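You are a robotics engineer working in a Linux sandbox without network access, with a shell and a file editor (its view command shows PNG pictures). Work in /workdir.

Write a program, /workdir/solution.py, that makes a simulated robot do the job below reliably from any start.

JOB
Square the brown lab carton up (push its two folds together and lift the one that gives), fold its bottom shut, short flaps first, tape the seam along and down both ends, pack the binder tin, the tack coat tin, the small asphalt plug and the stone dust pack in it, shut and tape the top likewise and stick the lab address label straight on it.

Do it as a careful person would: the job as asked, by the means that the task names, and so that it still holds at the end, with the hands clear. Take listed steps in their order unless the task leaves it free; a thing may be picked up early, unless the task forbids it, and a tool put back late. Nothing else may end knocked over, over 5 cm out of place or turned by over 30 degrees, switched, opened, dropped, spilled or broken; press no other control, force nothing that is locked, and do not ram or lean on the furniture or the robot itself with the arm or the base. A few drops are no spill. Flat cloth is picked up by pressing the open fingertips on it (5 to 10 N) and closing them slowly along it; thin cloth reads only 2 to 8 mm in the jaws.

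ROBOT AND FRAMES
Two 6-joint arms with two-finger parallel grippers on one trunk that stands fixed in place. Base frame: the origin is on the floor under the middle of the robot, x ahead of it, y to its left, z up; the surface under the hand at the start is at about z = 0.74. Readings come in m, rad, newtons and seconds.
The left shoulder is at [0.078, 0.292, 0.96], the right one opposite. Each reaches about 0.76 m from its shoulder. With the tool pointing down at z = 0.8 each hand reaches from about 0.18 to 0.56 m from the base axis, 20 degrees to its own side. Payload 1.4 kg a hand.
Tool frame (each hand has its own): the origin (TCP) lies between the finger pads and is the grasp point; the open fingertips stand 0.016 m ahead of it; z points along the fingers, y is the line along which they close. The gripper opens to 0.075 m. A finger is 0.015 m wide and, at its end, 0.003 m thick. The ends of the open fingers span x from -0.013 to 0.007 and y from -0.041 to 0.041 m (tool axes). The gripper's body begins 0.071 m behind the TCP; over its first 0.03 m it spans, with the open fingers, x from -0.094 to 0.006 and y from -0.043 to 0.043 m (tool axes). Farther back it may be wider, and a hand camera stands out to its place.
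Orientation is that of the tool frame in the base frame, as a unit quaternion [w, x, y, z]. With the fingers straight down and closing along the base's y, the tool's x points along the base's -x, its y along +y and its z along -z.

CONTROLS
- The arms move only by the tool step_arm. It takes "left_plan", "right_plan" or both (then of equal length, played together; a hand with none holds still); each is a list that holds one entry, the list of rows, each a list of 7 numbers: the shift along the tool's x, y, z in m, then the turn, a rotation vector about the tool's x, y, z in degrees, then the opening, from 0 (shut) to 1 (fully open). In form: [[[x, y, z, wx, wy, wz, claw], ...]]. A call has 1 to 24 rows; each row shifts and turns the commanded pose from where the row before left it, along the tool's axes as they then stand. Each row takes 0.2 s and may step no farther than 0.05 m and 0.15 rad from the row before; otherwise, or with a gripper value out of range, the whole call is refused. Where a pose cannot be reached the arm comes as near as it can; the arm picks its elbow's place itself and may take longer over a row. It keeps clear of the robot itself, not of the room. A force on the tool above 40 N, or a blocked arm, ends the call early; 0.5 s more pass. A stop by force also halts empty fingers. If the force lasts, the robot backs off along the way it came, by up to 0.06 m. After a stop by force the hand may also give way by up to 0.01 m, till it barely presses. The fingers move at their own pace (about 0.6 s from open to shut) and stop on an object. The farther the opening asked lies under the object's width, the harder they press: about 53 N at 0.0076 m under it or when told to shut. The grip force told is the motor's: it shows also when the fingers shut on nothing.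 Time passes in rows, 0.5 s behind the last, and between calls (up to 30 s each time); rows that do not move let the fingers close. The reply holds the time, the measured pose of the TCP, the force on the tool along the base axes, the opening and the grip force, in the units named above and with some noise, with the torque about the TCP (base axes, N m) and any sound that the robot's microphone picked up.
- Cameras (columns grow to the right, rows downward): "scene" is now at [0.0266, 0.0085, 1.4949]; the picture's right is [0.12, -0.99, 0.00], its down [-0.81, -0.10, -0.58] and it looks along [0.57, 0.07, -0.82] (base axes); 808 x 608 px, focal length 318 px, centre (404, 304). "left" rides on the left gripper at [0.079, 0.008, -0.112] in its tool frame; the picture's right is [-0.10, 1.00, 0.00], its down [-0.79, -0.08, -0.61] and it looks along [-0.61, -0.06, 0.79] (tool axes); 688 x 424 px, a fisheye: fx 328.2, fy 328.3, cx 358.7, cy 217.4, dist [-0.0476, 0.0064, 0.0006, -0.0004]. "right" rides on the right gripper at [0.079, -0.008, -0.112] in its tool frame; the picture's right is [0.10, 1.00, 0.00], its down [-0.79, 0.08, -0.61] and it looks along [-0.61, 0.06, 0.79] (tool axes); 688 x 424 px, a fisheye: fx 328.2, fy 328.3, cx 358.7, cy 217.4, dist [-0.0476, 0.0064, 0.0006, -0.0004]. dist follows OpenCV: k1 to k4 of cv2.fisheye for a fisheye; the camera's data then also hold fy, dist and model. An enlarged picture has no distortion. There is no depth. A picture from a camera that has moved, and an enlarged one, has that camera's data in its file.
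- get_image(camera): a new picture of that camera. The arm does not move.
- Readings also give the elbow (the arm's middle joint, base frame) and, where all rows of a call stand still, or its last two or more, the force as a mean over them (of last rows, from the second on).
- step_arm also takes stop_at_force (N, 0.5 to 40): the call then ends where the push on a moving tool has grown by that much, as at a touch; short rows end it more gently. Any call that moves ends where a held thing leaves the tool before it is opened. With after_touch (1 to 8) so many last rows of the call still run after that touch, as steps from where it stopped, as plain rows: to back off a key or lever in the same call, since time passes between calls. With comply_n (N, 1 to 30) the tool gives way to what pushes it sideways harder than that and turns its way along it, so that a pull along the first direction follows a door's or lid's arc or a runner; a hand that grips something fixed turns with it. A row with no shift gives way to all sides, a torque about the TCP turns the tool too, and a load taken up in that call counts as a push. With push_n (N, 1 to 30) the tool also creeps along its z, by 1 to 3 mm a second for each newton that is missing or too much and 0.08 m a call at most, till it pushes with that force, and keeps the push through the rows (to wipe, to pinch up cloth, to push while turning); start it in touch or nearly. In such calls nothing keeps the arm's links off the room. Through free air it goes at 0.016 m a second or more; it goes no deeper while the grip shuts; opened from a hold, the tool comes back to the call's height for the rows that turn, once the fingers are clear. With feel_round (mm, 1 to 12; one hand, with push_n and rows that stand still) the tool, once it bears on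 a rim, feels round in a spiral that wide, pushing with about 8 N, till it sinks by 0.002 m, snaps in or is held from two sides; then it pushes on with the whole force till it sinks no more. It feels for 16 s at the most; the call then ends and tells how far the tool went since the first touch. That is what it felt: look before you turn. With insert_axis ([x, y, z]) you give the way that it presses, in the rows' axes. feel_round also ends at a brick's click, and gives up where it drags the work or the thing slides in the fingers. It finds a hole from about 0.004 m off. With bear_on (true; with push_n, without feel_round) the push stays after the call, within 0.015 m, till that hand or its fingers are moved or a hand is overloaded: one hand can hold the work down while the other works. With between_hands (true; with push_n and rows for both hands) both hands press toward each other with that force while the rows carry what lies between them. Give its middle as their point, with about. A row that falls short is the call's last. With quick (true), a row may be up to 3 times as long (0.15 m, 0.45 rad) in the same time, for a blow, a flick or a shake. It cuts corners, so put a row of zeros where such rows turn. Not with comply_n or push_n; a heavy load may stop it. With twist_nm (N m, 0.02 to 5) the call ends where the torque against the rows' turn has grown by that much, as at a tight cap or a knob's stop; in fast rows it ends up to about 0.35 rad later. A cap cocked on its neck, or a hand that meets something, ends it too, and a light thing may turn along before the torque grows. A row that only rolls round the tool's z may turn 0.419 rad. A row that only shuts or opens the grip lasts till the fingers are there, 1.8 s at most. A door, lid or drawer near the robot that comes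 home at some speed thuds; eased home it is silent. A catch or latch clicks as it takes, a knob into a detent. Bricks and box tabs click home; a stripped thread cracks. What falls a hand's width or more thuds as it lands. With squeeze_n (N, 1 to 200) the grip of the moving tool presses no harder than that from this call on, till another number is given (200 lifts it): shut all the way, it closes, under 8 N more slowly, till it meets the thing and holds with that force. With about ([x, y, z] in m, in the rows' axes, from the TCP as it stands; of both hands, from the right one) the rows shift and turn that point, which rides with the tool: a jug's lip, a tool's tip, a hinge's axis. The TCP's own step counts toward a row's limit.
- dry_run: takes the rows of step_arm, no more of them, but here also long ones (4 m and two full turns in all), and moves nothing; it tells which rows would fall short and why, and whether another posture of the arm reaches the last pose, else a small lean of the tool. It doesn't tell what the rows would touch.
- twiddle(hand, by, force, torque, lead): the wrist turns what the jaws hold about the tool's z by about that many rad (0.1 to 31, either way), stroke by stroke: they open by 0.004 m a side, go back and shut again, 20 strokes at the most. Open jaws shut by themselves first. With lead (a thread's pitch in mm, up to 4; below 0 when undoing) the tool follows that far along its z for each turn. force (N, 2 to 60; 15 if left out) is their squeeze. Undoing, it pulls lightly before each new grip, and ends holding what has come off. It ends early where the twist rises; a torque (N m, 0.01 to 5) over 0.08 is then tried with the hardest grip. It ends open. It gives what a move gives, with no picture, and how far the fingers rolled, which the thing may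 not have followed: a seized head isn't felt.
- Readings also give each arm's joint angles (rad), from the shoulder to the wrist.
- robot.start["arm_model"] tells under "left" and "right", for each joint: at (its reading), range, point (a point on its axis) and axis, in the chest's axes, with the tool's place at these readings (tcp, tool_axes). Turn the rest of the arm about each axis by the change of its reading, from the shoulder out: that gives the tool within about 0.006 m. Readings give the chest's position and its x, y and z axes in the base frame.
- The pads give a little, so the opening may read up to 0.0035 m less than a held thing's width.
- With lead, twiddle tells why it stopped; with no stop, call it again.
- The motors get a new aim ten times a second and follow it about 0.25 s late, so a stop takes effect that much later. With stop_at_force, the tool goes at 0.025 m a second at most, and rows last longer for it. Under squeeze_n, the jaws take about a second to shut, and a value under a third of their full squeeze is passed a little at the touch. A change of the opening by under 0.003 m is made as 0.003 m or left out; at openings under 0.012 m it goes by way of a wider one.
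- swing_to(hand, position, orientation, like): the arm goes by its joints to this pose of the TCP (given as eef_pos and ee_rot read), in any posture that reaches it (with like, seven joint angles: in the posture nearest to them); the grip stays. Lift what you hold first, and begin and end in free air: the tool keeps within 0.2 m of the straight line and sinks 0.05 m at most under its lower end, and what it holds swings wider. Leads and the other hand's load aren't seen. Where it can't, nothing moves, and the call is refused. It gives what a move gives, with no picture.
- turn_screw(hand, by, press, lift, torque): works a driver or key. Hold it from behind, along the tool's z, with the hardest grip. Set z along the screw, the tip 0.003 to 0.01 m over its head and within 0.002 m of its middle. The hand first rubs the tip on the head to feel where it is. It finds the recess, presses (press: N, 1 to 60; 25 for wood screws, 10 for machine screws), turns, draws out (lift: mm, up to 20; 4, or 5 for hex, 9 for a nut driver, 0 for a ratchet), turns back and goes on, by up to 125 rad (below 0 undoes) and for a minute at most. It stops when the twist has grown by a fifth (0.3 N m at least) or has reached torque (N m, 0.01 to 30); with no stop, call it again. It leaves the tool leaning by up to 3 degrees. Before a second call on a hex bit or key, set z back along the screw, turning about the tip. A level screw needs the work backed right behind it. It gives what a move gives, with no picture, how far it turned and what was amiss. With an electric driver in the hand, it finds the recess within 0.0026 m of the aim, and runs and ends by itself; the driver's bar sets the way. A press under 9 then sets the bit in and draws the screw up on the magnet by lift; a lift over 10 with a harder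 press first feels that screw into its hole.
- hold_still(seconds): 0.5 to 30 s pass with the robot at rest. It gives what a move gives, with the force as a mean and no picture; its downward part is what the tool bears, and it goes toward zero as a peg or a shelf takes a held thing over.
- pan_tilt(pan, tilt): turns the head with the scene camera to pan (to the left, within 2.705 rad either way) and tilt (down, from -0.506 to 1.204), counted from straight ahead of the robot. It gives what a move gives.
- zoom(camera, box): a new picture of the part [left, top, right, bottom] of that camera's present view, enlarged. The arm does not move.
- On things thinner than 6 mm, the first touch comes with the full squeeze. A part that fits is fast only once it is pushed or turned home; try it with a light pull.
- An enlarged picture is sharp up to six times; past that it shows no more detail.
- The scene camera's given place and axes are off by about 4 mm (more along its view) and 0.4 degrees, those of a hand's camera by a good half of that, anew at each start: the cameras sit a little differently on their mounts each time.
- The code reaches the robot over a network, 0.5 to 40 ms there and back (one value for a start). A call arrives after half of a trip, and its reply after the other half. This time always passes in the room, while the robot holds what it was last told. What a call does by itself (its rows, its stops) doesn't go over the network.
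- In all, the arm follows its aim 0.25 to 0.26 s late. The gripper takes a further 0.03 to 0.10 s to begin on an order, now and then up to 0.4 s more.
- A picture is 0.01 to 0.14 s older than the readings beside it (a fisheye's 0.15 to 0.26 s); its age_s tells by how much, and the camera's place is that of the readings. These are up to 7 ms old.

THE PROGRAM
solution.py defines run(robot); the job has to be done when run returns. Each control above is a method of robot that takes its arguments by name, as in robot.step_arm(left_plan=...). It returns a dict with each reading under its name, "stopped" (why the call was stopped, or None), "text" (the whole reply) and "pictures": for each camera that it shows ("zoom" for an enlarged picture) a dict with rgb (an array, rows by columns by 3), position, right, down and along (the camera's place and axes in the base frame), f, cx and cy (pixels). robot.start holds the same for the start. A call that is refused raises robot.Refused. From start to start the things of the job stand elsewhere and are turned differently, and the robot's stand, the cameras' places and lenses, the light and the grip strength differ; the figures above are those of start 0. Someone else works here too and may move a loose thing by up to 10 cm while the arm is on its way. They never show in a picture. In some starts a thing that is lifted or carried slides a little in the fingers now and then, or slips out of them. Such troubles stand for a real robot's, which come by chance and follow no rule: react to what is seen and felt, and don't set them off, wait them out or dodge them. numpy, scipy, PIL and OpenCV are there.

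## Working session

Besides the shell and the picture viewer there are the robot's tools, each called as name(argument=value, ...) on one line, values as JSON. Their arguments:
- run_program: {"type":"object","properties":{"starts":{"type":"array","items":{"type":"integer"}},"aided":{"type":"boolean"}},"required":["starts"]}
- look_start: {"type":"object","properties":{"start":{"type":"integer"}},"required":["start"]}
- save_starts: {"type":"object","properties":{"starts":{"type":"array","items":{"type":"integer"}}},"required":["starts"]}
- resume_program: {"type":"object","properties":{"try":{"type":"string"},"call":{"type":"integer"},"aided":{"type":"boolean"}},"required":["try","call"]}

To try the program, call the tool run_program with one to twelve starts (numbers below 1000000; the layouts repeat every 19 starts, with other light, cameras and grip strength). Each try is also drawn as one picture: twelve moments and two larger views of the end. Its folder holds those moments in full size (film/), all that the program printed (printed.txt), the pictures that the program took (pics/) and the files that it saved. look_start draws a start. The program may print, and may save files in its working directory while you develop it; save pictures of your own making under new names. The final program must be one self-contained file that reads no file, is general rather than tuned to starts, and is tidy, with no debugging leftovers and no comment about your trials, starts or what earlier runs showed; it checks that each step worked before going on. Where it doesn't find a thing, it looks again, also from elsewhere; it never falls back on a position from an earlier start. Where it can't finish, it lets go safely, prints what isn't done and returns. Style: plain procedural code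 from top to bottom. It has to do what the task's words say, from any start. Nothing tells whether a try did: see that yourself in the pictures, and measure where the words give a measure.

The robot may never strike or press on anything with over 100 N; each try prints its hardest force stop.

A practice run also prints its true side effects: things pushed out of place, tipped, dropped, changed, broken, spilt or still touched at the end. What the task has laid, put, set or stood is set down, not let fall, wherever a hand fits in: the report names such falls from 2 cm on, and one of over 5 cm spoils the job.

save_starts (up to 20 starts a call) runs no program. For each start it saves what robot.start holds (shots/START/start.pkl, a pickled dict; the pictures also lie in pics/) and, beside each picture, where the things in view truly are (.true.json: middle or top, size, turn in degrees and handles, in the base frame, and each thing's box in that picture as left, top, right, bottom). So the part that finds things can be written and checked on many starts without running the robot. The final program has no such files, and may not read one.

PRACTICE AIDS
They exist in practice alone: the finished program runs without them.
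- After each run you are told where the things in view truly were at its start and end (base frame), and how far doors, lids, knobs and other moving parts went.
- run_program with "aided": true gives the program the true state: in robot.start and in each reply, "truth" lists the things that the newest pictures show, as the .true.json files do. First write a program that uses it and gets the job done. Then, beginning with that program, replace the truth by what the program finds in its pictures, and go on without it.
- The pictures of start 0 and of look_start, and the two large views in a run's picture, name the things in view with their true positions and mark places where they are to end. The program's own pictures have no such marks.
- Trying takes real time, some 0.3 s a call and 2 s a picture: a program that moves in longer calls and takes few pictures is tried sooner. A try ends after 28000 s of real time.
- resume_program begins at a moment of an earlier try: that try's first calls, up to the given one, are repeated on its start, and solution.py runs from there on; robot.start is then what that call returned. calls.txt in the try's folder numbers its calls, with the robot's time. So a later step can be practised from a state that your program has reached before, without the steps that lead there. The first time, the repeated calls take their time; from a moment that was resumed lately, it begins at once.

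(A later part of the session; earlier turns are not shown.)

run_program(starts=[224,219,237,238,239,240,241,242,243,244,245,246])

```text
start 224: the program ran to its end; ended at 1353 s after 756 calls; force stops 0; side effects: none; picture: runs/105_start224/film.png
truly, at the start (base frame, m): binder tin middle [0.568, 0.136, 0.758], turned -117.0 degrees; brown lab carton inside top [0.327, 0.138, 0.828], turned -97.0 degrees; tack coat tin middle [0.683, -0.219, 0.758], turned -133.0 degrees; small asphalt plug middle [0.639, -0.422, 0.759], turned 140.0 degrees; stone dust pack middle [0.604, 0.483, 0.757], turned 136.0 degrees; lab address label middle [0.438, 0.444, 0.815], turned -106.0 degrees; brown lab carton back bottom flap middle [0.258, -0.025, 0.752], turned to 0.0 degrees (shut 90.0, open 0.0); brown lab carton back wall middle [0.351, -0.036, 0.752], turned to 178.0 degrees (shut 90.0, open 0.0); brown lab carton back top flap middle [0.444, -0.047, 0.752], turned to 0.0 degrees (shut 90.0, open 0.0); brown lab carton left bottom flap middle [0.286, 0.183, 0.749], turned to 0.0 degrees (shut 90.0, open 0.0); brown lab carton left wall middle [0.376, 0.173, 0.749], turned to 2.0 degrees (shut 90.0, open 0.0); brown lab carton front bottom flap middle [0.278, 0.144, 0.742], turned to 0.0 degrees (shut 90.0, open 0.0); red tape gun middle [0.37, -0.275, 0.769], turned 10.0 degrees; brown lab carton left top flap middle [0.465, 0.162, 0.749], turned to 0.0 degrees (shut 90.0, open 0.0); brown lab carton front top flap middle [0.464, 0.122, 0.742], turned to 0.0 degrees (shut 90.0, open 0.0); label feeder middle [0.463, 0.437, 0.777], turned -106.0 degrees
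truly, at the end (base frame, m): brown lab carton middle [0.475, -0.021, 0.792], turned -90.0 degrees; lab address label middle [0.349, -0.019, 0.845], turned 179.0 degrees; label feeder middle [0.463, 0.437, 0.777], turned -106.0 degrees; red tape gun middle [0.368, -0.277, 0.769], turned 10.0 degrees
truly, parts that move: brown lab carton back bottom flap turns from 90 (shut) to 0 (open) degrees: 0 at the start, 0 to 90.3 on the way, 90 at the end; brown lab carton back wall turns from 90 (shut) to 0 (open) degrees: 178 at the start, 45 to 178 on the way, 91.1 at the end; brown lab carton back top flap turns from 90 (shut) to 0 (open) degrees: 0 at the start, 0 to 90.6 on the way, 90.2 at the end; brown lab carton left bottom flap turns from 90 (shut) to 0 (open) degrees: 0 at the start, 0 to 152.5 on the way, 89.7 at the end; brown lab carton left wall turns from 90 (shut) to 0 (open) degrees: 2 at the start, 2 to 135 on the way, 88.9 at the end; brown lab carton front bottom flap turns from 90 (shut) to 0 (open) degrees: 0 at the start, 0 to 90.4 on the way, 90 at the end; brown lab carton left top flap turns from 90 (shut) to 0 (open) degrees: 0 at the start, 0 to 157.8 on the way, 95.4 at the end; brown lab carton front top flap turns from 90 (shut) to 0 (open) degrees: 0 at the start, -0.4 to 90.5 on the way, 90.1 at the end

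start 219: the program ran to its end; ended at 1365 s after 782 calls; force stops 0; side effects: none; picture: runs/105_start219/film.png
truly, at the start (base frame, m): binder tin middle [0.347, 0.547, 0.758], turned -78.0 degrees; brown lab carton inside top [0.283, 0.208, 0.828], turned -90.0 degrees; tack coat tin middle [0.656, -0.29, 0.758], turned 117.0 degrees; small asphalt plug middle [0.56, -0.188, 0.759], turned -101.0 degrees; stone dust pack middle [0.513, 0.344, 0.757], turned -96.0 degrees; lab address label middle [0.294, 0.417, 0.815], turned -88.0 degrees; brown lab carton back bottom flap middle [0.235, 0.038, 0.752], turned to 0.0 degrees (shut 90.0, open 0.0); brown lab carton back wall middle [0.329, 0.039, 0.752], turned to 178.0 degrees (shut 90.0, open 0.0); label feeder middle [0.32, 0.418, 0.777], turned -88.0 degrees; brown lab carton back top flap middle [0.423, 0.039, 0.752], turned to 0.0 degrees (shut 90.0, open 0.0); brown lab carton left wall middle [0.328, 0.249, 0.749], turned to 2.0 degrees (shut 90.0, open 0.0); brown lab carton left bottom flap middle [0.238, 0.248, 0.749], turned to 0.0 degrees (shut 90.0, open 0.0); brown lab carton front bottom flap middle [0.234, 0.208, 0.742], turned to 0.0 degrees (shut 90.0, open 0.0); brown lab carton left top flap middle [0.418, 0.249, 0.749], turned to 0.0 degrees (shut 90.0, open 0.0); red tape gun middle [0.321, -0.225, 0.769], turned 2.0 degrees; brown lab carton front top flap middle [0.422, 0.209, 0.742], turned to 0.0 degrees (shut 90.0, open 0.0)
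truly, at the end (base frame, m): brown lab carton middle [0.477, 0.034, 0.793], turned -93.0 degrees; lab address label middle [0.347, 0.039, 0.845], turned 176.0 degrees; label feeder middle [0.32, 0.418, 0.777], turned -88.0 degrees; red tape gun middle [0.331, -0.222, 0.769], turned 2.0 degrees
truly, parts that move: brown lab carton back bottom flap turns from 90 (shut) to 0 (open) degrees: 0 at the start, 0 to 90.3 on the way, 89.9 at the end; brown lab carton back wall turns from 90 (shut) to 0 (open) degrees: 178 at the start, 45 to 178 on the way, 91 at the end; brown lab carton back top flap turns from 90 (shut) to 0 (open) degrees: 0 at the start, 0 to 90.4 on the way, 90.2 at the end; brown lab carton left wall turns from 90 (shut) to 0 (open) degrees: 2 at the start, 2 to 135 on the way, 89 at the end; brown lab carton left bottom flap turns from 90 (shut) to 0 (open) degrees: 0 at the start, 0 to 152.8 on the way, 89.8 at the end; brown lab carton front bottom flap turns from 90 (shut) to 0 (open) degrees: 0 at the start, 0 to 90.3 on the way, 90 at the end; brown lab carton left top flap turns from 90 (shut) to 0 (open) degrees: 0 at the start, 0 to 154.8 on the way, 93.4 at the end; brown lab carton front top flap turns from 90 (shut) to 0 (open) degrees: 0 at the start, -0.9 to 90.4 on the way, 90.2 at the end

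start 237: the program ran to its end; ended at 1033 s after 649 calls; force stops 0; side effects: lc plug was dropped, not set down; small asphalt plug was let fall 10 cm into its place; picture: runs/105_start237/film.png
truly, at the start (base frame, m): binder tin middle [0.692, 0.063, 0.758], turned -178.0 degrees; brown lab carton inside top [0.415, 0.135, 0.828], turned -90.0 degrees; tack coat tin middle [0.658, -0.103, 0.758], turned 163.0 degrees; small asphalt plug middle [0.718, -0.337, 0.759], turned -10.0 degrees; stone dust pack middle [0.635, 0.306, 0.757], turned -151.0 degrees; lab address label middle [0.455, 0.38, 0.815], turned -90.0 degrees; brown lab carton left bottom flap middle [0.37, 0.175, 0.749], turned to 0.0 degrees (shut 90.0, open 0.0); brown lab carton front bottom flap middle [0.366, 0.135, 0.742], turned to 0.0 degrees (shut 90.0, open 0.0); brown lab carton left wall middle [0.46, 0.175, 0.749], turned to 2.0 degrees (shut 90.0, open 0.0); label feeder middle [0.481, 0.38, 0.777], turned -90.0 degrees; red tape gun middle [0.466, -0.271, 0.769], turned 10.0 degrees; brown lab carton left top flap middle [0.55, 0.175, 0.749], turned to 0.0 degrees (shut 90.0, open 0.0); brown lab carton front top flap middle [0.554, 0.135, 0.742], turned to 0.0 degrees (shut 90.0, open 0.0); brown lab carton back bottom flap middle [0.366, -0.035, 0.752], turned to 0.0 degrees (shut 90.0, open 0.0); brown lab carton back wall middle [0.46, -0.035, 0.752], turned to 178.0 degrees (shut 90.0, open 0.0); brown lab carton right bottom flap middle [0.37, -0.075, 0.745], turned to -0.0 degrees (shut 90.0, open 0.0)
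truly, at the end (base frame, m): brown lab carton middle [0.485, -0.12, 0.792], turned -91.0 degrees; binder tin middle [0.439, -0.124, 0.762], turned 78.0 degrees; tack coat tin middle [0.438, -0.122, 0.798], turned -125.0 degrees; small asphalt plug middle [0.459, -0.39, 0.765], turned 47.0 degrees; stone dust pack middle [0.369, -0.123, 0.76], turned 90.0 degrees; lab address label middle [0.455, 0.38, 0.815], turned -90.0 degrees; red tape gun middle [0.383, -0.589, 0.769], turned 37.0 degrees; brown lab carton right top flap middle [0.396, -0.247, 0.882], turned to 0.0 degrees (shut 90.0, open 0.0); label feeder middle [0.481, 0.38, 0.777], turned -90.0 degrees; brown lab carton right wall middle [0.396, -0.247, 0.792], turned to 89.0 degrees (shut 90.0, open 0.0); brown lab carton back top flap middle [0.312, -0.12, 0.886], turned to 0.6 degrees (shut 90.0, open 0.0)
truly, parts that move: brown lab carton left bottom flap turns from 90 (shut) to 0 (open) degrees: 0 at the start, 0 to 155.2 on the way, 90.3 at the end; brown lab carton front bottom flap turns from 90 (shut) to 0 (open) degrees: 0 at the start, 0 to 90.4 on the way, 90.2 at the end; brown lab carton left wall turns from 90 (shut) to 0 (open) degrees: 2 at the start, 2 to 135 on the way, 89 at the end; brown lab carton left top flap turns from 90 (shut) to 0 (open) degrees: 0 at the start, 0 to 2.5 on the way, 1 at the end; brown lab carton front top flap turns from 90 (shut) to 0 (open) degrees: 0 at the start, -1.1 to 1.2 on the way, 0.6 at the end; brown lab carton back bottom flap turns from 90 (shut) to 0 (open) degrees: 0 at the start, 0 to 90.3 on the way, 90 at the end; brown lab carton back wall turns from 90 (shut) to 0 (open) degrees: 178 at the start, 45 to 178 on the way, 91 at the end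; brown lab carton right bottom flap turns from 90 (shut) to 0 (open) degrees: -0 at the start, -0 to 146.1 on the way, 89.9 at the end
pack: the move was stopped: stopped in row 6 (right hand): the held thing left the tool; the commanded pose is now the measured one
withdraw: the small asphalt plug slipped out of the fingers
pack: the small asphalt plug was not gripped
pack: the small asphalt plug was not gripped
pack: the small asphalt plug was not gripped
pack: the small asphalt plug was not gripped
pack: the small asphalt plug was not gripped
pack: the small asphalt plug was not gripped
pack: the small asphalt plug was not gripped
Not done: pack the small asphalt plug; fold its top shut; tape its top; stick the label on it; put the tape gun back

start 238: the program ran to its end; ended at 1420 s after 807 calls; force stops 0; side effects: none; picture: runs/105_start238/film.png
truly, at the start (base frame, m): brown lab carton middle [0.328, 0.208, 0.742], turned -90.0 degrees; binder tin middle [0.347, 0.547, 0.758], turned -78.0 degrees; brown lab carton inside top [0.283, 0.208, 0.828], turned -90.0 degrees; tack coat tin middle [0.656, -0.29, 0.758], turned 117.0 degrees; small asphalt plug middle [0.56, -0.188, 0.759], turned -101.0 degrees; stone dust pack middle [0.513, 0.344, 0.757], turned -96.0 degrees; lab address label middle [0.294, 0.417, 0.815], turned -88.0 degrees; label feeder middle [0.32, 0.418, 0.777], turned -88.0 degrees; brown lab carton back bottom flap middle [0.235, 0.038, 0.752], turned to 0.0 degrees (shut 90.0, open 0.0); brown lab carton back wall middle [0.329, 0.039, 0.752], turned to 178.0 degrees (shut 90.0, open 0.0); brown lab carton left bottom flap middle [0.238, 0.248, 0.749], turned to 0.0 degrees (shut 90.0, open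 0.0); brown lab carton left wall middle [0.328, 0.249, 0.749], turned to 2.0 degrees (shut 90.0, open 0.0); brown lab carton back top flap middle [0.423, 0.039, 0.752], turned to 0.0 degrees (shut 90.0, open 0.0); brown lab carton front bottom flap middle [0.234, 0.208, 0.742], turned to 0.0 degrees (shut 90.0, open 0.0); brown lab carton left top flap middle [0.418, 0.249, 0.749], turned to 0.0 degrees (shut 90.0, open 0.0); brown lab carton front top flap middle [0.422, 0.209, 0.742], turned to 0.0 degrees (shut 90.0, open 0.0)
truly, at the end (base frame, m): brown lab carton middle [0.468, 0.04, 0.793], turned -90.0 degrees; lab address label middle [0.339, 0.042, 0.845], turned 179.0 degrees; label feeder middle [0.32, 0.418, 0.777], turned -88.0 degrees; red tape gun middle [0.319, -0.222, 0.769], turned 4.0 degrees
truly, parts that move: brown lab carton back bottom flap turns from 90 (shut) to 0 (open) degrees: 0 at the start, -1.1 to 90.3 on the way, 90 at the end; brown lab carton back wall turns from 90 (shut) to 0 (open) degrees: 178 at the start, 45 to 178 on the way, 90.6 at the end; brown lab carton left bottom flap turns from 90 (shut) to 0 (open) degrees: 0 at the start, 0 to 148.9 on the way, 89.7 at the end; brown lab carton left wall turns from 90 (shut) to 0 (open) degrees: 2 at the start, 2 to 135 on the way, 89.4 at the end; brown lab carton back top flap turns from 90 (shut) to 0 (open) degrees: 0 at the start, 0 to 90.4 on the way, 90.2 at the end; brown lab carton front bottom flap turns from 90 (shut) to 0 (open) degrees: 0 at the start, -1.4 to 90.3 on the way, 90 at the end; brown lab carton left top flap turns from 90 (shut) to 0 (open) degrees: 0 at the start, 0 to 150.6 on the way, 91 at the end; brown lab carton front top flap turns from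 90 (shut) to 0 (open) degrees: 0 at the start, -1.6 to 90.3 on the way, 90.2 at the end
pack: a hand is held up

start 239: the program ran to its end; ended at 402 s after 375 calls; force stops 0; side effects: none; picture: runs/105_start239/film.png
truly, at the start (base frame, m): brown lab carton middle [0.421, 0.185, 0.742], turned -111.0 degrees; binder tin middle [0.319, 0.402, 0.758], turned 87.0 degrees; brown lab carton inside top [0.379, 0.201, 0.828], turned -111.0 degrees; tack coat tin middle [0.723, -0.347, 0.758], turned -122.0 degrees; small asphalt plug middle [0.7, -0.252, 0.759], turned 38.0 degrees; stone dust pack middle [0.633, 0.569, 0.757], turned 8.0 degrees; lab address label middle [0.429, 0.453, 0.815], turned -57.0 degrees; brown lab carton right bottom flap middle [0.262, 0.02, 0.745], turned to -0.0 degrees (shut 90.0, open 0.0); brown lab carton back bottom flap middle [0.273, 0.059, 0.752], turned to 0.0 degrees (shut 90.0, open 0.0); brown lab carton back wall middle [0.361, 0.026, 0.752], turned to 178.0 degrees (shut 90.0, open 0.0); brown lab carton back top flap middle [0.448, -0.007, 0.752], turned to 0.0 degrees (shut 90.0, open 0.0); brown lab carton front bottom flap middle [0.333, 0.218, 0.742], turned to 0.0 degrees (shut 90.0, open 0.0); red tape gun middle [0.407, -0.206, 0.769], turned 10.0 degrees; label feeder middle [0.451, 0.467, 0.777], turned -57.0 degrees; brown lab carton left bottom flap middle [0.351, 0.254, 0.749], turned to 0.0 degrees (shut 90.0, open 0.0); brown lab carton left wall middle [0.435, 0.223, 0.749], turned to 2.0 degrees (shut 90.0, open 0.0)
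truly, at the end (base frame, m): binder tin middle [0.319, 0.402, 0.758], turned 87.0 degrees; brown lab carton inside top [0.379, 0.201, 0.828], turned -111.0 degrees; tack coat tin middle [0.723, -0.347, 0.758], turned -122.0 degrees; small asphalt plug middle [0.7, -0.252, 0.759], turned 38.0 degrees; stone dust pack middle [0.633, 0.569, 0.757], turned 8.0 degrees; lab address label middle [0.429, 0.453, 0.815], turned -57.0 degrees; label feeder middle [0.451, 0.467, 0.777], turned -57.0 degrees; brown lab carton left bottom flap middle [0.351, 0.254, 0.749], turned to 0.0 degrees (shut 90.0, open 0.0)
truly, parts that move: brown lab carton right bottom flap turns from 90 (shut) to 0 (open) degrees: -0 at the start, -0 to -0 on the way, -0 at the end; brown lab carton back bottom flap turns from 90 (shut) to 0 (open) degrees: 0 at the start, 0 to 0 on the way, 0 at the end; brown lab carton back wall turns from 90 (shut) to 0 (open) degrees: 178 at the start, 178 to 178 on the way, 178 at the end; brown lab carton back top flap turns from 90 (shut) to 0 (open) degrees: 0 at the start, 0 to 0 on the way, 0 at the end; brown lab carton front bottom flap turns from 90 (shut) to 0 (open) degrees: 0 at the start, 0 to 0 on the way, 0 at the end; brown lab carton left bottom flap turns from 90 (shut) to 0 (open) degrees: 0 at the start, 0 to 0 on the way, 0 at the end; brown lab carton left wall turns from 90 (shut) to 0 (open) degrees: 2 at the start, 2 to 2 on the way, 2 at the end; brown lab carton left top flap turns from 90 (shut) to 0 (open) degrees: 0 at the start, 0 to 0 on the way, 0 at the end
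calibrate: the hands' cameras did not see the instruction sheet well enough
calibrate: the hands' cameras did not see the instruction sheet well enough
calibrate: the hands' cameras did not see the instruction sheet well enough
calibrate: the hands' cameras did not see the instruction sheet well enough
calibrate: the hands' cameras did not see the instruction sheet well enough
calibrate: the hands' cameras did not see the instruction sheet well enough
calibrate: the hands' cameras did not see the instruction sheet well enough
calibrate: the hands' cameras did not see the instruction sheet well enough
Not done: calibrate the arms; find the things; move the tape gun aside; slide the flat carton into place; keep the binder tin within reach; keep the tack coat tin within reach; keep the small asphalt plug within reach; keep the stone dust pack within reach; square the carton up; stand it bottom up; fold its bottom shut; tape its bottom; turn it over; pack the binder tin; pack the stone dust pack; pack the tack coat tin; pack the small asphalt plug; fold its top shut; tape its top; stick the label on it; put the tape gun back

start 240: the program ran to its end; ended at 1361 s after 766 calls; force stops 0; side effects: none; picture: runs/105_start240/film.png
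truly, at the start (base frame, m): brown lab carton middle [0.282, 0.156, 0.742], turned -84.0 degrees; binder tin middle [0.532, 0.199, 0.758], turned -29.0 degrees; brown lab carton inside top [0.237, 0.151, 0.828], turned -84.0 degrees; tack coat tin middle [0.542, -0.246, 0.758], turned -83.0 degrees; small asphalt plug middle [0.532, 0.101, 0.759], turned -101.0 degrees; stone dust pack middle [0.634, 0.309, 0.757], turned -11.0 degrees; lab address label middle [0.377, 0.385, 0.815], turned -95.0 degrees; brown lab carton back wall middle [0.3, -0.013, 0.752], turned to 178.0 degrees (shut 90.0, open 0.0); brown lab carton back bottom flap middle [0.206, -0.023, 0.752], turned to 0.0 degrees (shut 90.0, open 0.0); brown lab carton back top flap middle [0.393, -0.004, 0.752], turned to 0.0 degrees (shut 90.0, open 0.0); label feeder middle [0.403, 0.382, 0.777], turned -95.0 degrees; brown lab carton left top flap middle [0.367, 0.205, 0.749], turned to 0.0 degrees (shut 90.0, open 0.0); brown lab carton left wall middle [0.278, 0.195, 0.749], turned to 2.0 degrees (shut 90.0, open 0.0); brown lab carton front bottom flap middle [0.188, 0.146, 0.742], turned to 0.0 degrees (shut 90.0, open 0.0); brown lab carton front top flap middle [0.375, 0.165, 0.742], turned to 0.0 degrees (shut 90.0, open 0.0); red tape gun middle [0.314, -0.261, 0.769], turned 8.0 degrees
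truly, at the end (base frame, m): brown lab carton middle [0.472, 0.0, 0.793], turned -90.0 degrees; lab address label middle [0.341, -0.001, 0.845], turned 178.0 degrees; label feeder middle [0.403, 0.382, 0.777], turned -95.0 degrees; red tape gun middle [0.317, -0.26, 0.769], turned 8.0 degrees
truly, parts that move: brown lab carton back wall turns from 90 (shut) to 0 (open) degrees: 178 at the start, 45 to 178 on the way, 90.3 at the end; brown lab carton back bottom flap turns from 90 (shut) to 0 (open) degrees: 0 at the start, -1 to 90.3 on the way, 89.9 at the end; brown lab carton back top flap turns from 90 (shut) to 0 (open) degrees: 0 at the start, 0 to 90.3 on the way, 90.1 at the end; brown lab carton left top flap turns from 90 (shut) to 0 (open) degrees: 0 at the start, 0 to 149.6 on the way, 90.5 at the end; brown lab carton left wall turns from 90 (shut) to 0 (open) degrees: 2 at the start, 2 to 135 on the way, 89.7 at the end; brown lab carton front bottom flap turns from 90 (shut) to 0 (open) degrees: 0 at the start, -1.4 to 90.3 on the way, 90 at the end; brown lab carton front top flap turns from 90 (shut) to 0 (open) degrees: 0 at the start, -1.9 to 90.3 on the way, 90.2 at the end; brown lab carton left bottom flap turns from 90 (shut) to 0 (open) degrees: 0 at the start, 0 to 147.9 on the way, 89.7 at the end

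start 241: the program ran to its end; ended at 1386 s after 772 calls; force stops 0; side effects: none; picture: runs/105_start241/film.png
truly, at the start (base frame, m): brown lab carton middle [0.3, 0.156, 0.742], turned -78.0 degrees; binder tin middle [0.473, 0.306, 0.758], turned -99.0 degrees; brown lab carton inside top [0.257, 0.147, 0.828], turned -78.0 degrees; tack coat tin middle [0.552, -0.271, 0.758], turned -71.0 degrees; small asphalt plug middle [0.519, 0.143, 0.759], turned -48.0 degrees; stone dust pack middle [0.46, 0.507, 0.757], turned 3.0 degrees; lab address label middle [0.289, 0.402, 0.815], turned -126.0 degrees; label feeder middle [0.31, 0.387, 0.777], turned -126.0 degrees; brown lab carton back bottom flap middle [0.245, -0.03, 0.752], turned to 0.0 degrees (shut 90.0, open 0.0); brown lab carton back wall middle [0.336, -0.01, 0.752], turned to 178.0 degrees (shut 90.0, open 0.0); brown lab carton back top flap middle [0.428, 0.01, 0.752], turned to 0.0 degrees (shut 90.0, open 0.0); brown lab carton front bottom flap middle [0.209, 0.136, 0.742], turned to 0.0 degrees (shut 90.0, open 0.0); brown lab carton left bottom flap middle [0.204, 0.176, 0.749], turned to 0.0 degrees (shut 90.0, open 0.0); brown lab carton left top flap middle [0.38, 0.214, 0.749], turned to 0.0 degrees (shut 90.0, open 0.0); brown lab carton left wall middle [0.292, 0.195, 0.749], turned to 2.0 degrees (shut 90.0, open 0.0); brown lab carton front top flap middle [0.392, 0.176, 0.742], turned to 0.0 degrees (shut 90.0, open 0.0)
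truly, at the end (base frame, m): brown lab carton middle [0.471, -0.004, 0.792], turned -90.0 degrees; brown lab carton inside top [0.384, -0.004, 0.748], turned -90.0 degrees; lab address label middle [0.345, 0.007, 0.845], turned 178.0 degrees; label feeder middle [0.31, 0.387, 0.777], turned -126.0 degrees; red tape gun middle [0.31, -0.272, 0.769], turned 14.0 degrees
truly, parts that move: brown lab carton back bottom flap turns from 90 (shut) to 0 (open) degrees: 0 at the start, 0 to 90.3 on the way, 89.9 at the end; brown lab carton back wall turns from 90 (shut) to 0 (open) degrees: 178 at the start, 45 to 178 on the way, 90.5 at the end; brown lab carton back top flap turns from 90 (shut) to 0 (open) degrees: 0 at the start, 0 to 90.6 on the way, 90.2 at the end; brown lab carton front bottom flap turns from 90 (shut) to 0 (open) degrees: 0 at the start, 0 to 90.4 on the way, 90 at the end; brown lab carton left bottom flap turns from 90 (shut) to 0 (open) degrees: 0 at the start, 0 to 155.1 on the way, 89.9 at the end; brown lab carton left top flap turns from 90 (shut) to 0 (open) degrees: 0 at the start, 0 to 157.8 on the way, 95.5 at the end; brown lab carton left wall turns from 90 (shut) to 0 (open) degrees: 2 at the start, 2 to 135 on the way, 89.5 at the end; brown lab carton front top flap turns from 90 (shut) to 0 (open) degrees: 0 at the start, -0.2 to 90.6 on the way, 90.2 at the end
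pack: the move was stopped: stopped in row 8 (left hand): the held thing left the tool; the commanded pose is now the measured one
withdraw: the binder tin slipped out of the fingers

start 242: the program ran to its end; ended at 1370 s after 781 calls; force stops 0; side effects: none; picture: runs/105_start242/film.png
truly, at the start (base frame, m): binder tin middle [0.556, -0.017, 0.758], turned -48.0 degrees; brown lab carton inside top [0.274, -0.002, 0.828], turned -90.0 degrees; tack coat tin middle [0.63, -0.575, 0.758], turned 38.0 degrees; small asphalt plug middle [0.633, -0.367, 0.759], turned -10.0 degrees; stone dust pack middle [0.588, 0.238, 0.757], turned 1.0 degrees; lab address label middle [0.357, 0.256, 0.815], turned -98.0 degrees; brown lab carton left wall middle [0.319, 0.038, 0.749], turned to 2.0 degrees (shut 90.0, open 0.0); brown lab carton left top flap middle [0.409, 0.037, 0.749], turned to 0.0 degrees (shut 90.0, open 0.0); brown lab carton left bottom flap middle [0.229, 0.038, 0.749], turned to 0.0 degrees (shut 90.0, open 0.0); label feeder middle [0.382, 0.252, 0.777], turned -98.0 degrees; brown lab carton front top flap middle [0.413, -0.003, 0.742], turned to 0.0 degrees (shut 90.0, open 0.0); brown lab carton front bottom flap middle [0.225, -0.002, 0.742], turned to 0.0 degrees (shut 90.0, open 0.0); red tape gun middle [0.361, -0.389, 0.769], turned 8.0 degrees; brown lab carton back wall middle [0.317, -0.172, 0.752], turned to 178.0 degrees (shut 90.0, open 0.0); brown lab carton back top flap middle [0.411, -0.173, 0.752], turned to 0.0 degrees (shut 90.0, open 0.0); brown lab carton back bottom flap middle [0.224, -0.172, 0.752], turned to 0.0 degrees (shut 90.0, open 0.0)
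truly, at the end (base frame, m): brown lab carton middle [0.472, -0.022, 0.793], turned -91.0 degrees; lab address label middle [0.344, -0.013, 0.846], turned 179.0 degrees; red tape gun middle [0.376, -0.395, 0.769], turned 9.0 degrees; label feeder middle [0.382, 0.252, 0.777], turned -98.0 degrees
truly, parts that move: brown lab carton left wall turns from 90 (shut) to 0 (open) degrees: 2 at the start, 2 to 135 on the way, 88.6 at the end; brown lab carton left top flap turns from 90 (shut) to 0 (open) degrees: 0 at the start, 0 to 156.4 on the way, 94 at the end; brown lab carton left bottom flap turns from 90 (shut) to 0 (open) degrees: 0 at the start, 0 to 151.3 on the way, 89.7 at the end; brown lab carton front top flap turns from 90 (shut) to 0 (open) degrees: 0 at the start, -0.2 to 90.4 on the way, 90.2 at the end; brown lab carton front bottom flap turns from 90 (shut) to 0 (open) degrees: 0 at the start, -0.6 to 90.3 on the way, 90 at the end; brown lab carton back wall turns from 90 (shut) to 0 (open) degrees: 178 at the start, 45 to 178 on the way, 91.4 at the end; brown lab carton back top flap turns from 90 (shut) to 0 (open) degrees: 0 at the start, -1.7 to 90.3 on the way, 90.1 at the end; brown lab carton back bottom flap turns from 90 (shut) to 0 (open) degrees: 0 at the start, 0 to 90.3 on the way, 89.9 at the end

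start 243: the program ran to its end; ended at 1322 s after 745 calls; force stops 0; side effects: none; picture: runs/105_start243/film.png
truly, at the start (base frame, m): binder tin middle [0.568, 0.136, 0.758], turned -117.0 degrees; brown lab carton inside top [0.327, 0.138, 0.828], turned -97.0 degrees; tack coat tin middle [0.683, -0.219, 0.758], turned -133.0 degrees; small asphalt plug middle [0.639, -0.422, 0.759], turned 140.0 degrees; stone dust pack middle [0.604, 0.483, 0.757], turned 136.0 degrees; lab address label middle [0.438, 0.444, 0.815], turned -106.0 degrees; brown lab carton left wall middle [0.376, 0.173, 0.749], turned to 2.0 degrees (shut 90.0, open 0.0); brown lab carton back bottom flap middle [0.258, -0.025, 0.752], turned to 0.0 degrees (shut 90.0, open 0.0); brown lab carton left bottom flap middle [0.286, 0.183, 0.749], turned to 0.0 degrees (shut 90.0, open 0.0); brown lab carton back wall middle [0.351, -0.036, 0.752], turned to 178.0 degrees (shut 90.0, open 0.0); brown lab carton left top flap middle [0.465, 0.162, 0.749], turned to 0.0 degrees (shut 90.0, open 0.0); brown lab carton front bottom flap middle [0.278, 0.144, 0.742], turned to 0.0 degrees (shut 90.0, open 0.0); brown lab carton front top flap middle [0.464, 0.122, 0.742], turned to 0.0 degrees (shut 90.0, open 0.0); label feeder middle [0.463, 0.437, 0.777], turned -106.0 degrees; brown lab carton back top flap middle [0.444, -0.047, 0.752], turned to 0.0 degrees (shut 90.0, open 0.0); red tape gun middle [0.37, -0.275, 0.769], turned 10.0 degrees
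truly, at the end (base frame, m): brown lab carton middle [0.478, -0.019, 0.792], turned -91.0 degrees; lab address label middle [0.352, -0.006, 0.845], turned 179.0 degrees; label feeder middle [0.463, 0.437, 0.777], turned -106.0 degrees; red tape gun middle [0.369, -0.277, 0.769], turned 10.0 degrees
truly, parts that move: brown lab carton left wall turns from 90 (shut) to 0 (open) degrees: 2 at the start, 2 to 135 on the way, 88.8 at the end; brown lab carton back bottom flap turns from 90 (shut) to 0 (open) degrees: 0 at the start, -1.5 to 90.3 on the way, 90 at the end; brown lab carton left bottom flap turns from 90 (shut) to 0 (open) degrees: 0 at the start, 0 to 150.4 on the way, 89.7 at the end; brown lab carton back wall turns from 90 (shut) to 0 (open) degrees: 178 at the start, 45 to 178 on the way, 91.2 at the end; brown lab carton left top flap turns from 90 (shut) to 0 (open) degrees: 0 at the start, 0 to 156.8 on the way, 94.9 at the end; brown lab carton front bottom flap turns from 90 (shut) to 0 (open) degrees: 0 at the start, -1.3 to 90.3 on the way, 90 at the end; brown lab carton front top flap turns from 90 (shut) to 0 (open) degrees: 0 at the start, -3.5 to 90.5 on the way, 90.1 at the end; brown lab carton back top flap turns from 90 (shut) to 0 (open) degrees: 0 at the start, -0.1 to 90.6 on the way, 90.2 at the end

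start 244: the program ran to its end; ended at 1511 s after 899 calls; force stops 0; side effects: none; picture: runs/105_start244/film.png
truly, at the start (base frame, m): binder tin middle [0.312, 0.409, 0.758], turned 113.0 degrees; brown lab carton inside top [0.365, 0.135, 0.828], turned -90.0 degrees; tack coat tin middle [0.579, -0.419, 0.758], turned -116.0 degrees; small asphalt plug middle [0.667, -0.263, 0.759], turned -162.0 degrees; stone dust pack middle [0.609, 0.333, 0.757], turned -176.0 degrees; lab address label middle [0.405, 0.38, 0.815], turned -90.0 degrees; brown lab carton back bottom flap middle [0.316, -0.035, 0.752], turned to 0.0 degrees (shut 90.0, open 0.0); brown lab carton left bottom flap middle [0.32, 0.175, 0.749], turned to 0.0 degrees (shut 90.0, open 0.0); brown lab carton back wall middle [0.41, -0.035, 0.752], turned to 178.0 degrees (shut 90.0, open 0.0); brown lab carton front bottom flap middle [0.316, 0.135, 0.742], turned to 0.0 degrees (shut 90.0, open 0.0); brown lab carton left wall middle [0.41, 0.175, 0.749], turned to 2.0 degrees (shut 90.0, open 0.0); label feeder middle [0.431, 0.38, 0.777], turned -90.0 degrees; brown lab carton left top flap middle [0.5, 0.175, 0.749], turned to 0.0 degrees (shut 90.0, open 0.0); brown lab carton back top flap middle [0.504, -0.035, 0.752], turned to 0.0 degrees (shut 90.0, open 0.0); brown lab carton front top flap middle [0.504, 0.135, 0.742], turned to 0.0 degrees (shut 90.0, open 0.0); red tape gun middle [0.416, -0.271, 0.769], turned 10.0 degrees
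truly, at the end (base frame, m): brown lab carton middle [0.476, -0.019, 0.793], turned -91.0 degrees; lab address label middle [0.348, -0.018, 0.845], turned 179.0 degrees; label feeder middle [0.431, 0.38, 0.777], turned -90.0 degrees
truly, parts that move: brown lab carton back bottom flap turns from 90 (shut) to 0 (open) degrees: 0 at the start, 0 to 90.3 on the way, 89.9 at the end; brown lab carton left bottom flap turns from 90 (shut) to 0 (open) degrees: 0 at the start, 0 to 154.3 on the way, 89.8 at the end; brown lab carton back wall turns from 90 (shut) to 0 (open) degrees: 178 at the start, 45 to 178 on the way, 91.2 at the end; brown lab carton front bottom flap turns from 90 (shut) to 0 (open) degrees: 0 at the start, 0 to 90.3 on the way, 90 at the end; brown lab carton left wall turns from 90 (shut) to 0 (open) degrees: 2 at the start, 2 to 135 on the way, 88.8 at the end; brown lab carton left top flap turns from 90 (shut) to 0 (open) degrees: 0 at the start, 0 to 157 on the way, 94.9 at the end; brown lab carton back top flap turns from 90 (shut) to 0 (open) degrees: 0 at the start, -1 to 90.4 on the way, 90.1 at the end; brown lab carton front top flap turns from 90 (shut) to 0 (open) degrees: 0 at the start, -1.9 to 90.5 on the way, 90.3 at the end
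pack: the move was stopped: stopped in row 1 (right hand): the held thing left the tool; the commanded pose is now the measured one
withdraw: the binder tin slipped out of the fingers
pack: the move was stopped: left hand out of reach, approached as far as the arm can: row 2 (row 2: the arm would meet the robot's body; short by 0.008 m and 0.0 rad)
pack: the move was stopped: left hand out of reach, approached as far as the arm can: row 1 (row 1: the arm would meet the robot's body; short by 0.003 m and 0.0 rad)
pack: the move was stopped: left hand out of reach, approached as far as the arm can: row 2 (row 2: the arm would meet the robot's body; short by 0.01 m and 0.0 rad)
return_gun: the move was stopped: stopped in row 6 (right hand): the held thing left the tool; the commanded pose is now the measured one
withdraw: the gun slipped out of the fingers

start 245: the program ran to its end; ended at 1406 s after 784 calls; force stops 0; side effects: none; picture: runs/105_start245/film.png
truly, at the start (base frame, m): brown lab carton middle [0.32, 0.037, 0.742], turned -88.0 degrees; binder tin middle [0.544, 0.196, 0.758], turned -95.0 degrees; brown lab carton inside top [0.275, 0.035, 0.828], turned -88.0 degrees; tack coat tin middle [0.454, -0.572, 0.758], turned 105.0 degrees; small asphalt plug middle [0.574, 0.062, 0.759], turned 178.0 degrees; stone dust pack middle [0.644, 0.351, 0.757], turned 139.0 degrees; lab address label middle [0.388, 0.285, 0.815], turned -55.0 degrees; brown lab carton back bottom flap middle [0.233, -0.136, 0.752], turned to 0.0 degrees (shut 90.0, open 0.0); brown lab carton back wall middle [0.327, -0.133, 0.752], turned to 178.0 degrees (shut 90.0, open 0.0); brown lab carton front bottom flap middle [0.226, 0.033, 0.742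], turned to 0.0 degrees (shut 90.0, open 0.0); brown lab carton back top flap middle [0.421, -0.129, 0.752], turned to 0.0 degrees (shut 90.0, open 0.0); brown lab carton left bottom flap middle [0.228, 0.074, 0.749], turned to 0.0 degrees (shut 90.0, open 0.0); brown lab carton left wall middle [0.318, 0.077, 0.749], turned to 2.0 degrees (shut 90.0, open 0.0); brown lab carton front top flap middle [0.414, 0.041, 0.742], turned to 0.0 degrees (shut 90.0, open 0.0); label feeder middle [0.409, 0.3, 0.777], turned -55.0 degrees; brown lab carton left top flap middle [0.408, 0.081, 0.749], turned to 0.0 degrees (shut 90.0, open 0.0)
truly, at the end (base frame, m): brown lab carton middle [0.451, -0.06, 0.792], turned -90.0 degrees; brown lab carton inside top [0.364, -0.06, 0.748], turned -90.0 degrees; lab address label middle [0.322, -0.062, 0.845], turned 179.0 degrees; red tape gun middle [0.355, -0.332, 0.769], turned 13.0 degrees; label feeder middle [0.409, 0.3, 0.777], turned -55.0 degrees; brown lab carton right wall middle [0.364, -0.189, 0.792], turned to 88.2 degrees (shut 90.0, open 0.0)
truly, parts that move: brown lab carton back bottom flap turns from 90 (shut) to 0 (open) degrees: 0 at the start, 0 to 90.3 on the way, 90 at the end; brown lab carton back wall turns from 90 (shut) to 0 (open) degrees: 178 at the start, 45 to 178 on the way, 91.8 at the end; brown lab carton front bottom flap turns from 90 (shut) to 0 (open) degrees: 0 at the start, -0.8 to 90.3 on the way, 90 at the end; brown lab carton back top flap turns from 90 (shut) to 0 (open) degrees: 0 at the start, -0.1 to 90.3 on the way, 90.2 at the end; brown lab carton left bottom flap turns from 90 (shut) to 0 (open) degrees: 0 at the start, 0 to 152.6 on the way, 89.7 at the end; brown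 lab carton left wall turns from 90 (shut) to 0 (open) degrees: 2 at the start, 2 to 135 on the way, 88.2 at the end; brown lab carton front top flap turns from 90 (shut) to 0 (open) degrees: 0 at the start, -0.5 to 90.4 on the way, 90.2 at the end; brown lab carton left top flap turns from 90 (shut) to 0 (open) degrees: 0 at the start, 0 to 154.2 on the way, 93.1 at the end
pack: the move was stopped: stopped in row 8 (right hand): the held thing left the tool; the commanded pose is now the measured one
withdraw: the tack coat tin slipped out of the fingers
pack: the small asphalt plug is no longer where it was
pack: the move was stopped: stopped in row 5 (left hand): the held thing left the tool; the commanded pose is now the measured one
withdraw: the small asphalt plug slipped out of the fingers

start 246: the program ran to its end; ended at 1343 s after 756 calls; force stops 0; side effects: none; picture: runs/105_start246/film.png
truly, at the start (base frame, m): brown lab carton middle [0.31, 0.035, 0.742], turned -90.0 degrees; binder tin middle [0.567, 0.276, 0.758], turned -70.0 degrees; brown lab carton inside top [0.265, 0.035, 0.828], turned -90.0 degrees; tack coat tin middle [0.532, -0.224, 0.758], turned 24.0 degrees; small asphalt plug middle [0.568, -0.425, 0.759], turned 172.0 degrees; stone dust pack middle [0.447, 0.361, 0.757], turned 159.0 degrees; lab address label middle [0.305, 0.28, 0.815], turned -90.0 degrees; red tape gun middle [0.316, -0.371, 0.769], turned 10.0 degrees; label feeder middle [0.331, 0.28, 0.777], turned -90.0 degrees; brown lab carton right wall middle [0.31, -0.175, 0.745], turned to 2.0 degrees (shut 90.0, open 0.0); brown lab carton right bottom flap middle [0.22, -0.175, 0.745], turned to -0.0 degrees (shut 90.0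, open 0.0); brown lab carton right top flap middle [0.4, -0.175, 0.745], turned to -0.0 degrees (shut 90.0, open 0.0); brown lab carton back wall middle [0.31, -0.135, 0.752], turned to 178.0 degrees (shut 90.0, open 0.0); brown lab carton back bottom flap middle [0.216, -0.135, 0.752], turned to 0.0 degrees (shut 90.0, open 0.0); brown lab carton back top flap middle [0.404, -0.135, 0.752], turned to 0.0 degrees (shut 90.0, open 0.0)
truly, at the end (base frame, m): brown lab carton middle [0.478, -0.06, 0.792], turned -91.0 degrees; lab address label middle [0.35, -0.049, 0.845], turned 178.0 degrees; red tape gun middle [0.314, -0.37, 0.769], turned 11.0 degrees; label feeder middle [0.331, 0.28, 0.777], turned -90.0 degrees
truly, parts that move: brown lab carton right wall turns from 90 (shut) to 0 (open) degrees: 2 at the start, 2 to 135 on the way, 88.5 at the end; brown lab carton right bottom flap turns from 90 (shut) to 0 (open) degrees: -0 at the start, -0 to 143.4 on the way, 89.7 at the end; brown lab carton right top flap turns from 90 (shut) to 0 (open) degrees: -0 at the start, -0 to 145.5 on the way, 90 at the end; brown lab carton back wall turns from 90 (shut) to 0 (open) degrees: 178 at the start, 45 to 178 on the way, 91.5 at the end; brown lab carton back bottom flap turns from 90 (shut) to 0 (open) degrees: 0 at the start, 0 to 90.3 on the way, 90 at the end; brown lab carton back top flap turns from 90 (shut) to 0 (open) degrees: 0 at the start, -1.5 to 90.4 on the way, 90.2 at the end; brown lab carton left top flap turns from 90 (shut) to 0 (open) degrees: 0 at the start, 0 to 155.1 on the way, 93.7 at the end; brown lab carton front top flap turns from 90 (shut) to 0 (open) degrees: 0 at the start, -2 to 90.4 on the way, 90.2 at the end
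```

View /workdir/runs/105_start237/film.png

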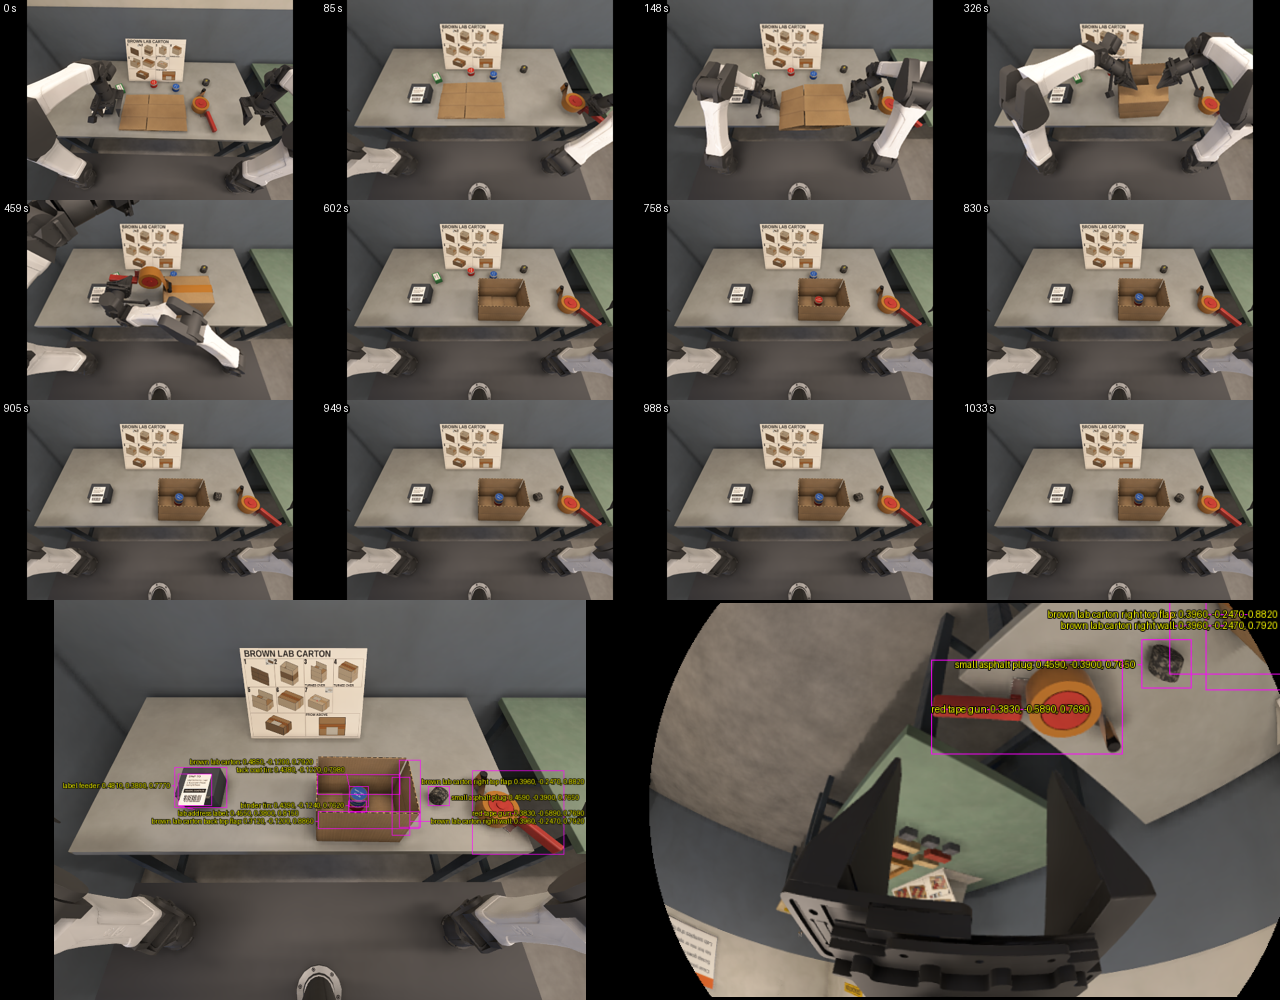

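```bash
cd /workdir; ls runs/105_start239 runs/105_start239/pics | head -30; ls runs/105_start239/pics | wc -l; cat dev/lib.py | cut -c1-220; cat dev/sheet.py; ls runs/105_start237/pics | grep png | tail -50 | tr '\n' ' '
```

```text
runs/105_start239:
calls.txt
film
film.png
pics
printed.txt
solution.py

runs/105_start239/pics:
000_left.json
000_left.png
000_right.json
000_right.png
000_scene.json
000_scene.png
008_scene.json
008_scene.png
009_zoom.json
009_zoom.png
010_zoom.json
010_zoom.png
011_zoom.json
011_zoom.png
012_zoom.json
012_zoom.png
013_zoom.json
013_zoom.png
014_zoom.json
014_zoom.png
015_zoom.json
360
import glob,pickle,sys,numpy as np
np.set_printoptions(precision=3,suppress=True,linewidth=200)
for f in sorted(glob.glob('/workdir/src/[0-9]*.py')): exec(compile(open(f).read(),f,'exec'))
def load(run,n):
    vars(S).clear(); vars(S).update(pickle.load(open(f'/workdir/runs/{run}/ckpt{n}.pkl','rb')))
def cloud3(*a):
    p,l,j=arm_cloud(*a); return np.vstack([p,l]),np.r_[np.zeros(len(p)),np.full(len(l),0.036)],j
def detail(poses,w=(0.0,0.022),n=4):
    cl=[]
    for hand,o in zip(SIDE,w):
        points,radii,joints=cloud3(hand,poses[hand],o,False)
        names=sum([[nm]*len(b) for nm,b in zip(('f','f','plate','b1','b2','cam','stalk'),hand_blocks(0.0))],[])+['fore%d'%i for i in range(8)]+['wr1','wr2','wr3']+['up%d'%i for i in range(14)]
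        cl.append((np.vstack([points,np.linspace(joints[1],joints[2],14)]),np.r_[radii,np.full(14,0.027)],np.array(names)))
    (a,ra,na),(b,rb,nb)=cl; D=cdist(a,b)-ra[:,None]-rb; seen={}; g=lambda s:s.rstrip('0123456789') if s[0] in 'fuw' else s
    for k in np.argsort(D.ravel())[:6000]:
        i,j=np.unravel_index(k,D.shape); seen.setdefault((g(na[i]),g(nb[j])),(na[i],nb[j],round(D[i,j]*1000)))
    return ', '.join(' '.join(map(str,v)) for v in list(seen.values())[:n])
import sys,glob
from PIL import Image,ImageDraw
def sheet(files,out,cols=2,w=700):
    ims=[Image.open(f).convert('RGB') for f in files]
    ims=[i.resize((w,int(i.height*w/i.width)),Image.LANCZOS) for i in ims]
    rows=[ims[i:i+cols] for i in range(0,len(ims),cols)]
    W=Image.new('RGB',(w*cols,sum(max(i.height for i in r) for r in rows))); y=0;k=0
    for r in rows:
        for j,i in enumerate(r):
            ImageDraw.Draw(i).text((3,3),files[k].split('/')[-1][:-4],fill=(255,255,0)); W.paste(i,(j*w,y)); k+=1
        y+=max(i.height for i in r)
    W.save(out)
if __name__=='__main__':
    sheet(sys.argv[3:],'/tmp/s.png',int(sys.argv[1]),int(sys.argv[2]))
529_scene.png 530_zoom.png 533_right.png 553_scene.png 554_zoom.png 555_zoom.png 558_right.png 571_scene.png 572_zoom.png 573_zoom.png 574_scene.png 575_zoom.png 576_zoom.png 579_right.png 589_scene.png 590_zoom.png 591_scene.png 592_zoom.png 593_zoom.png 596_right.png 608_scene.png 609_zoom.png 610_scene.png 611_zoom.png 612_zoom.png 615_right.png 625_scene.png 626_zoom.png 627_scene.png 628_zoom.png 629_zoom.png 632_right.png 642_scene.png 643_zoom.png 644_scene.png 645_zoom.png 646_zoom.png 649_right.png 659_scene.png 660_zoom.png 661_scene.png 662_zoom.png 663_zoom.png 666_right.png 676_scene.png 677_zoom.png 678_scene.png 679_zoom.png 680_zoom.png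 683_right.png 
```

```bash
cd /workdir; awk '$1>=500 && $1<=575' runs/105_start237/calls.txt | awk '{printf "%s:%s:%s ", $1,$2,substr($4,1,6)}'; echo; cd runs/105_start237/pics; python3 /workdir/dev/sheet.py 3 520 533_right.png 553_scene.png 555_zoom.png 558_right.png 571_scene.png 573_zoom.png 576_zoom.png 579_right.png 590_zoom.png; cat 558_right.json | tr -d '\n ' | cut -c1-600
```

```text
500:848.4:step_a 501:850.5:step_a 502:851.6:step_a 503:852.4:step_a 504:853.7:step_a 505:854.6:step_a 506:856.1:step_a 507:857.6:step_a 508:860.6:step_a 509:861.3:swing_ 510:861.3:get_im 511:861.6:zoom 512:861.6:zoom 513:864.9:step_a 514:865.9:hold_s 515:865.9:get_im 516:867.1:step_a 517:867.8:step_a 518:869.7:step_a 519:870.4:step_a 520:873.4:step_a 521:874.7:hold_s 522:877.3:step_a 523:879.2:step_a 524:880.0:swing_ 525:880.7:swing_ 526:883.5:step_a 527:884.2:swing_ 528:884.2:get_im 529:884.5:zoom 530:884.5:zoom 531:884.6:get_im 532:884.9:zoom 533:884.9:zoom 534:888.0:step_a 535:889.0:hold_s 536:889.0:get_im 537:890.2:step_a 538:890.9:step_a 539:892.8:step_a 540:896.5:step_a 541:897.8:hold_s 542:899.4:step_a 543:901.7:step_a 544:904.6:step_a 545:905.4:swing_ 546:905.4:get_im 547:905.5:zoom 548:905.6:get_im 549:905.8:zoom 550:905.9:zoom 551:908.9:step_a 552:909.9:hold_s 553:910.0:get_im 554:911.1:step_a 555:911.8:step_a 556:913.8:step_a 557:914.5:step_a 558:915.2:step_a 559:919.1:step_a 560:920.4:hold_s 561:922.1:step_a 562:924.5:step_a 563:927.4:step_a 564:928.1:swing_ 565:928.1:get_im 566:928.4:zoom 567:928.5:get_im 568:928.7:zoom 569:928.8:zoom 570:932.0:step_a 571:933.0:hold_s 572:933.0:get_im 573:934.2:step_a 574:935.0:step_a 575:936.9:step_a 
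{"position":[0.3876,-0.3424,0.9455],"right":[-0.0152,0.9996,0.0253],"down":[0.7474,-0.0056,0.6643],"along":[0.6642,0.029,-0.747],"f":328.2,"cx":358.7,"cy":217.4,"fy":328.3,"dist":[-0.0476,0.0064,0.0006,-0.0004],"model":"fisheye","age_s":0.182}
```

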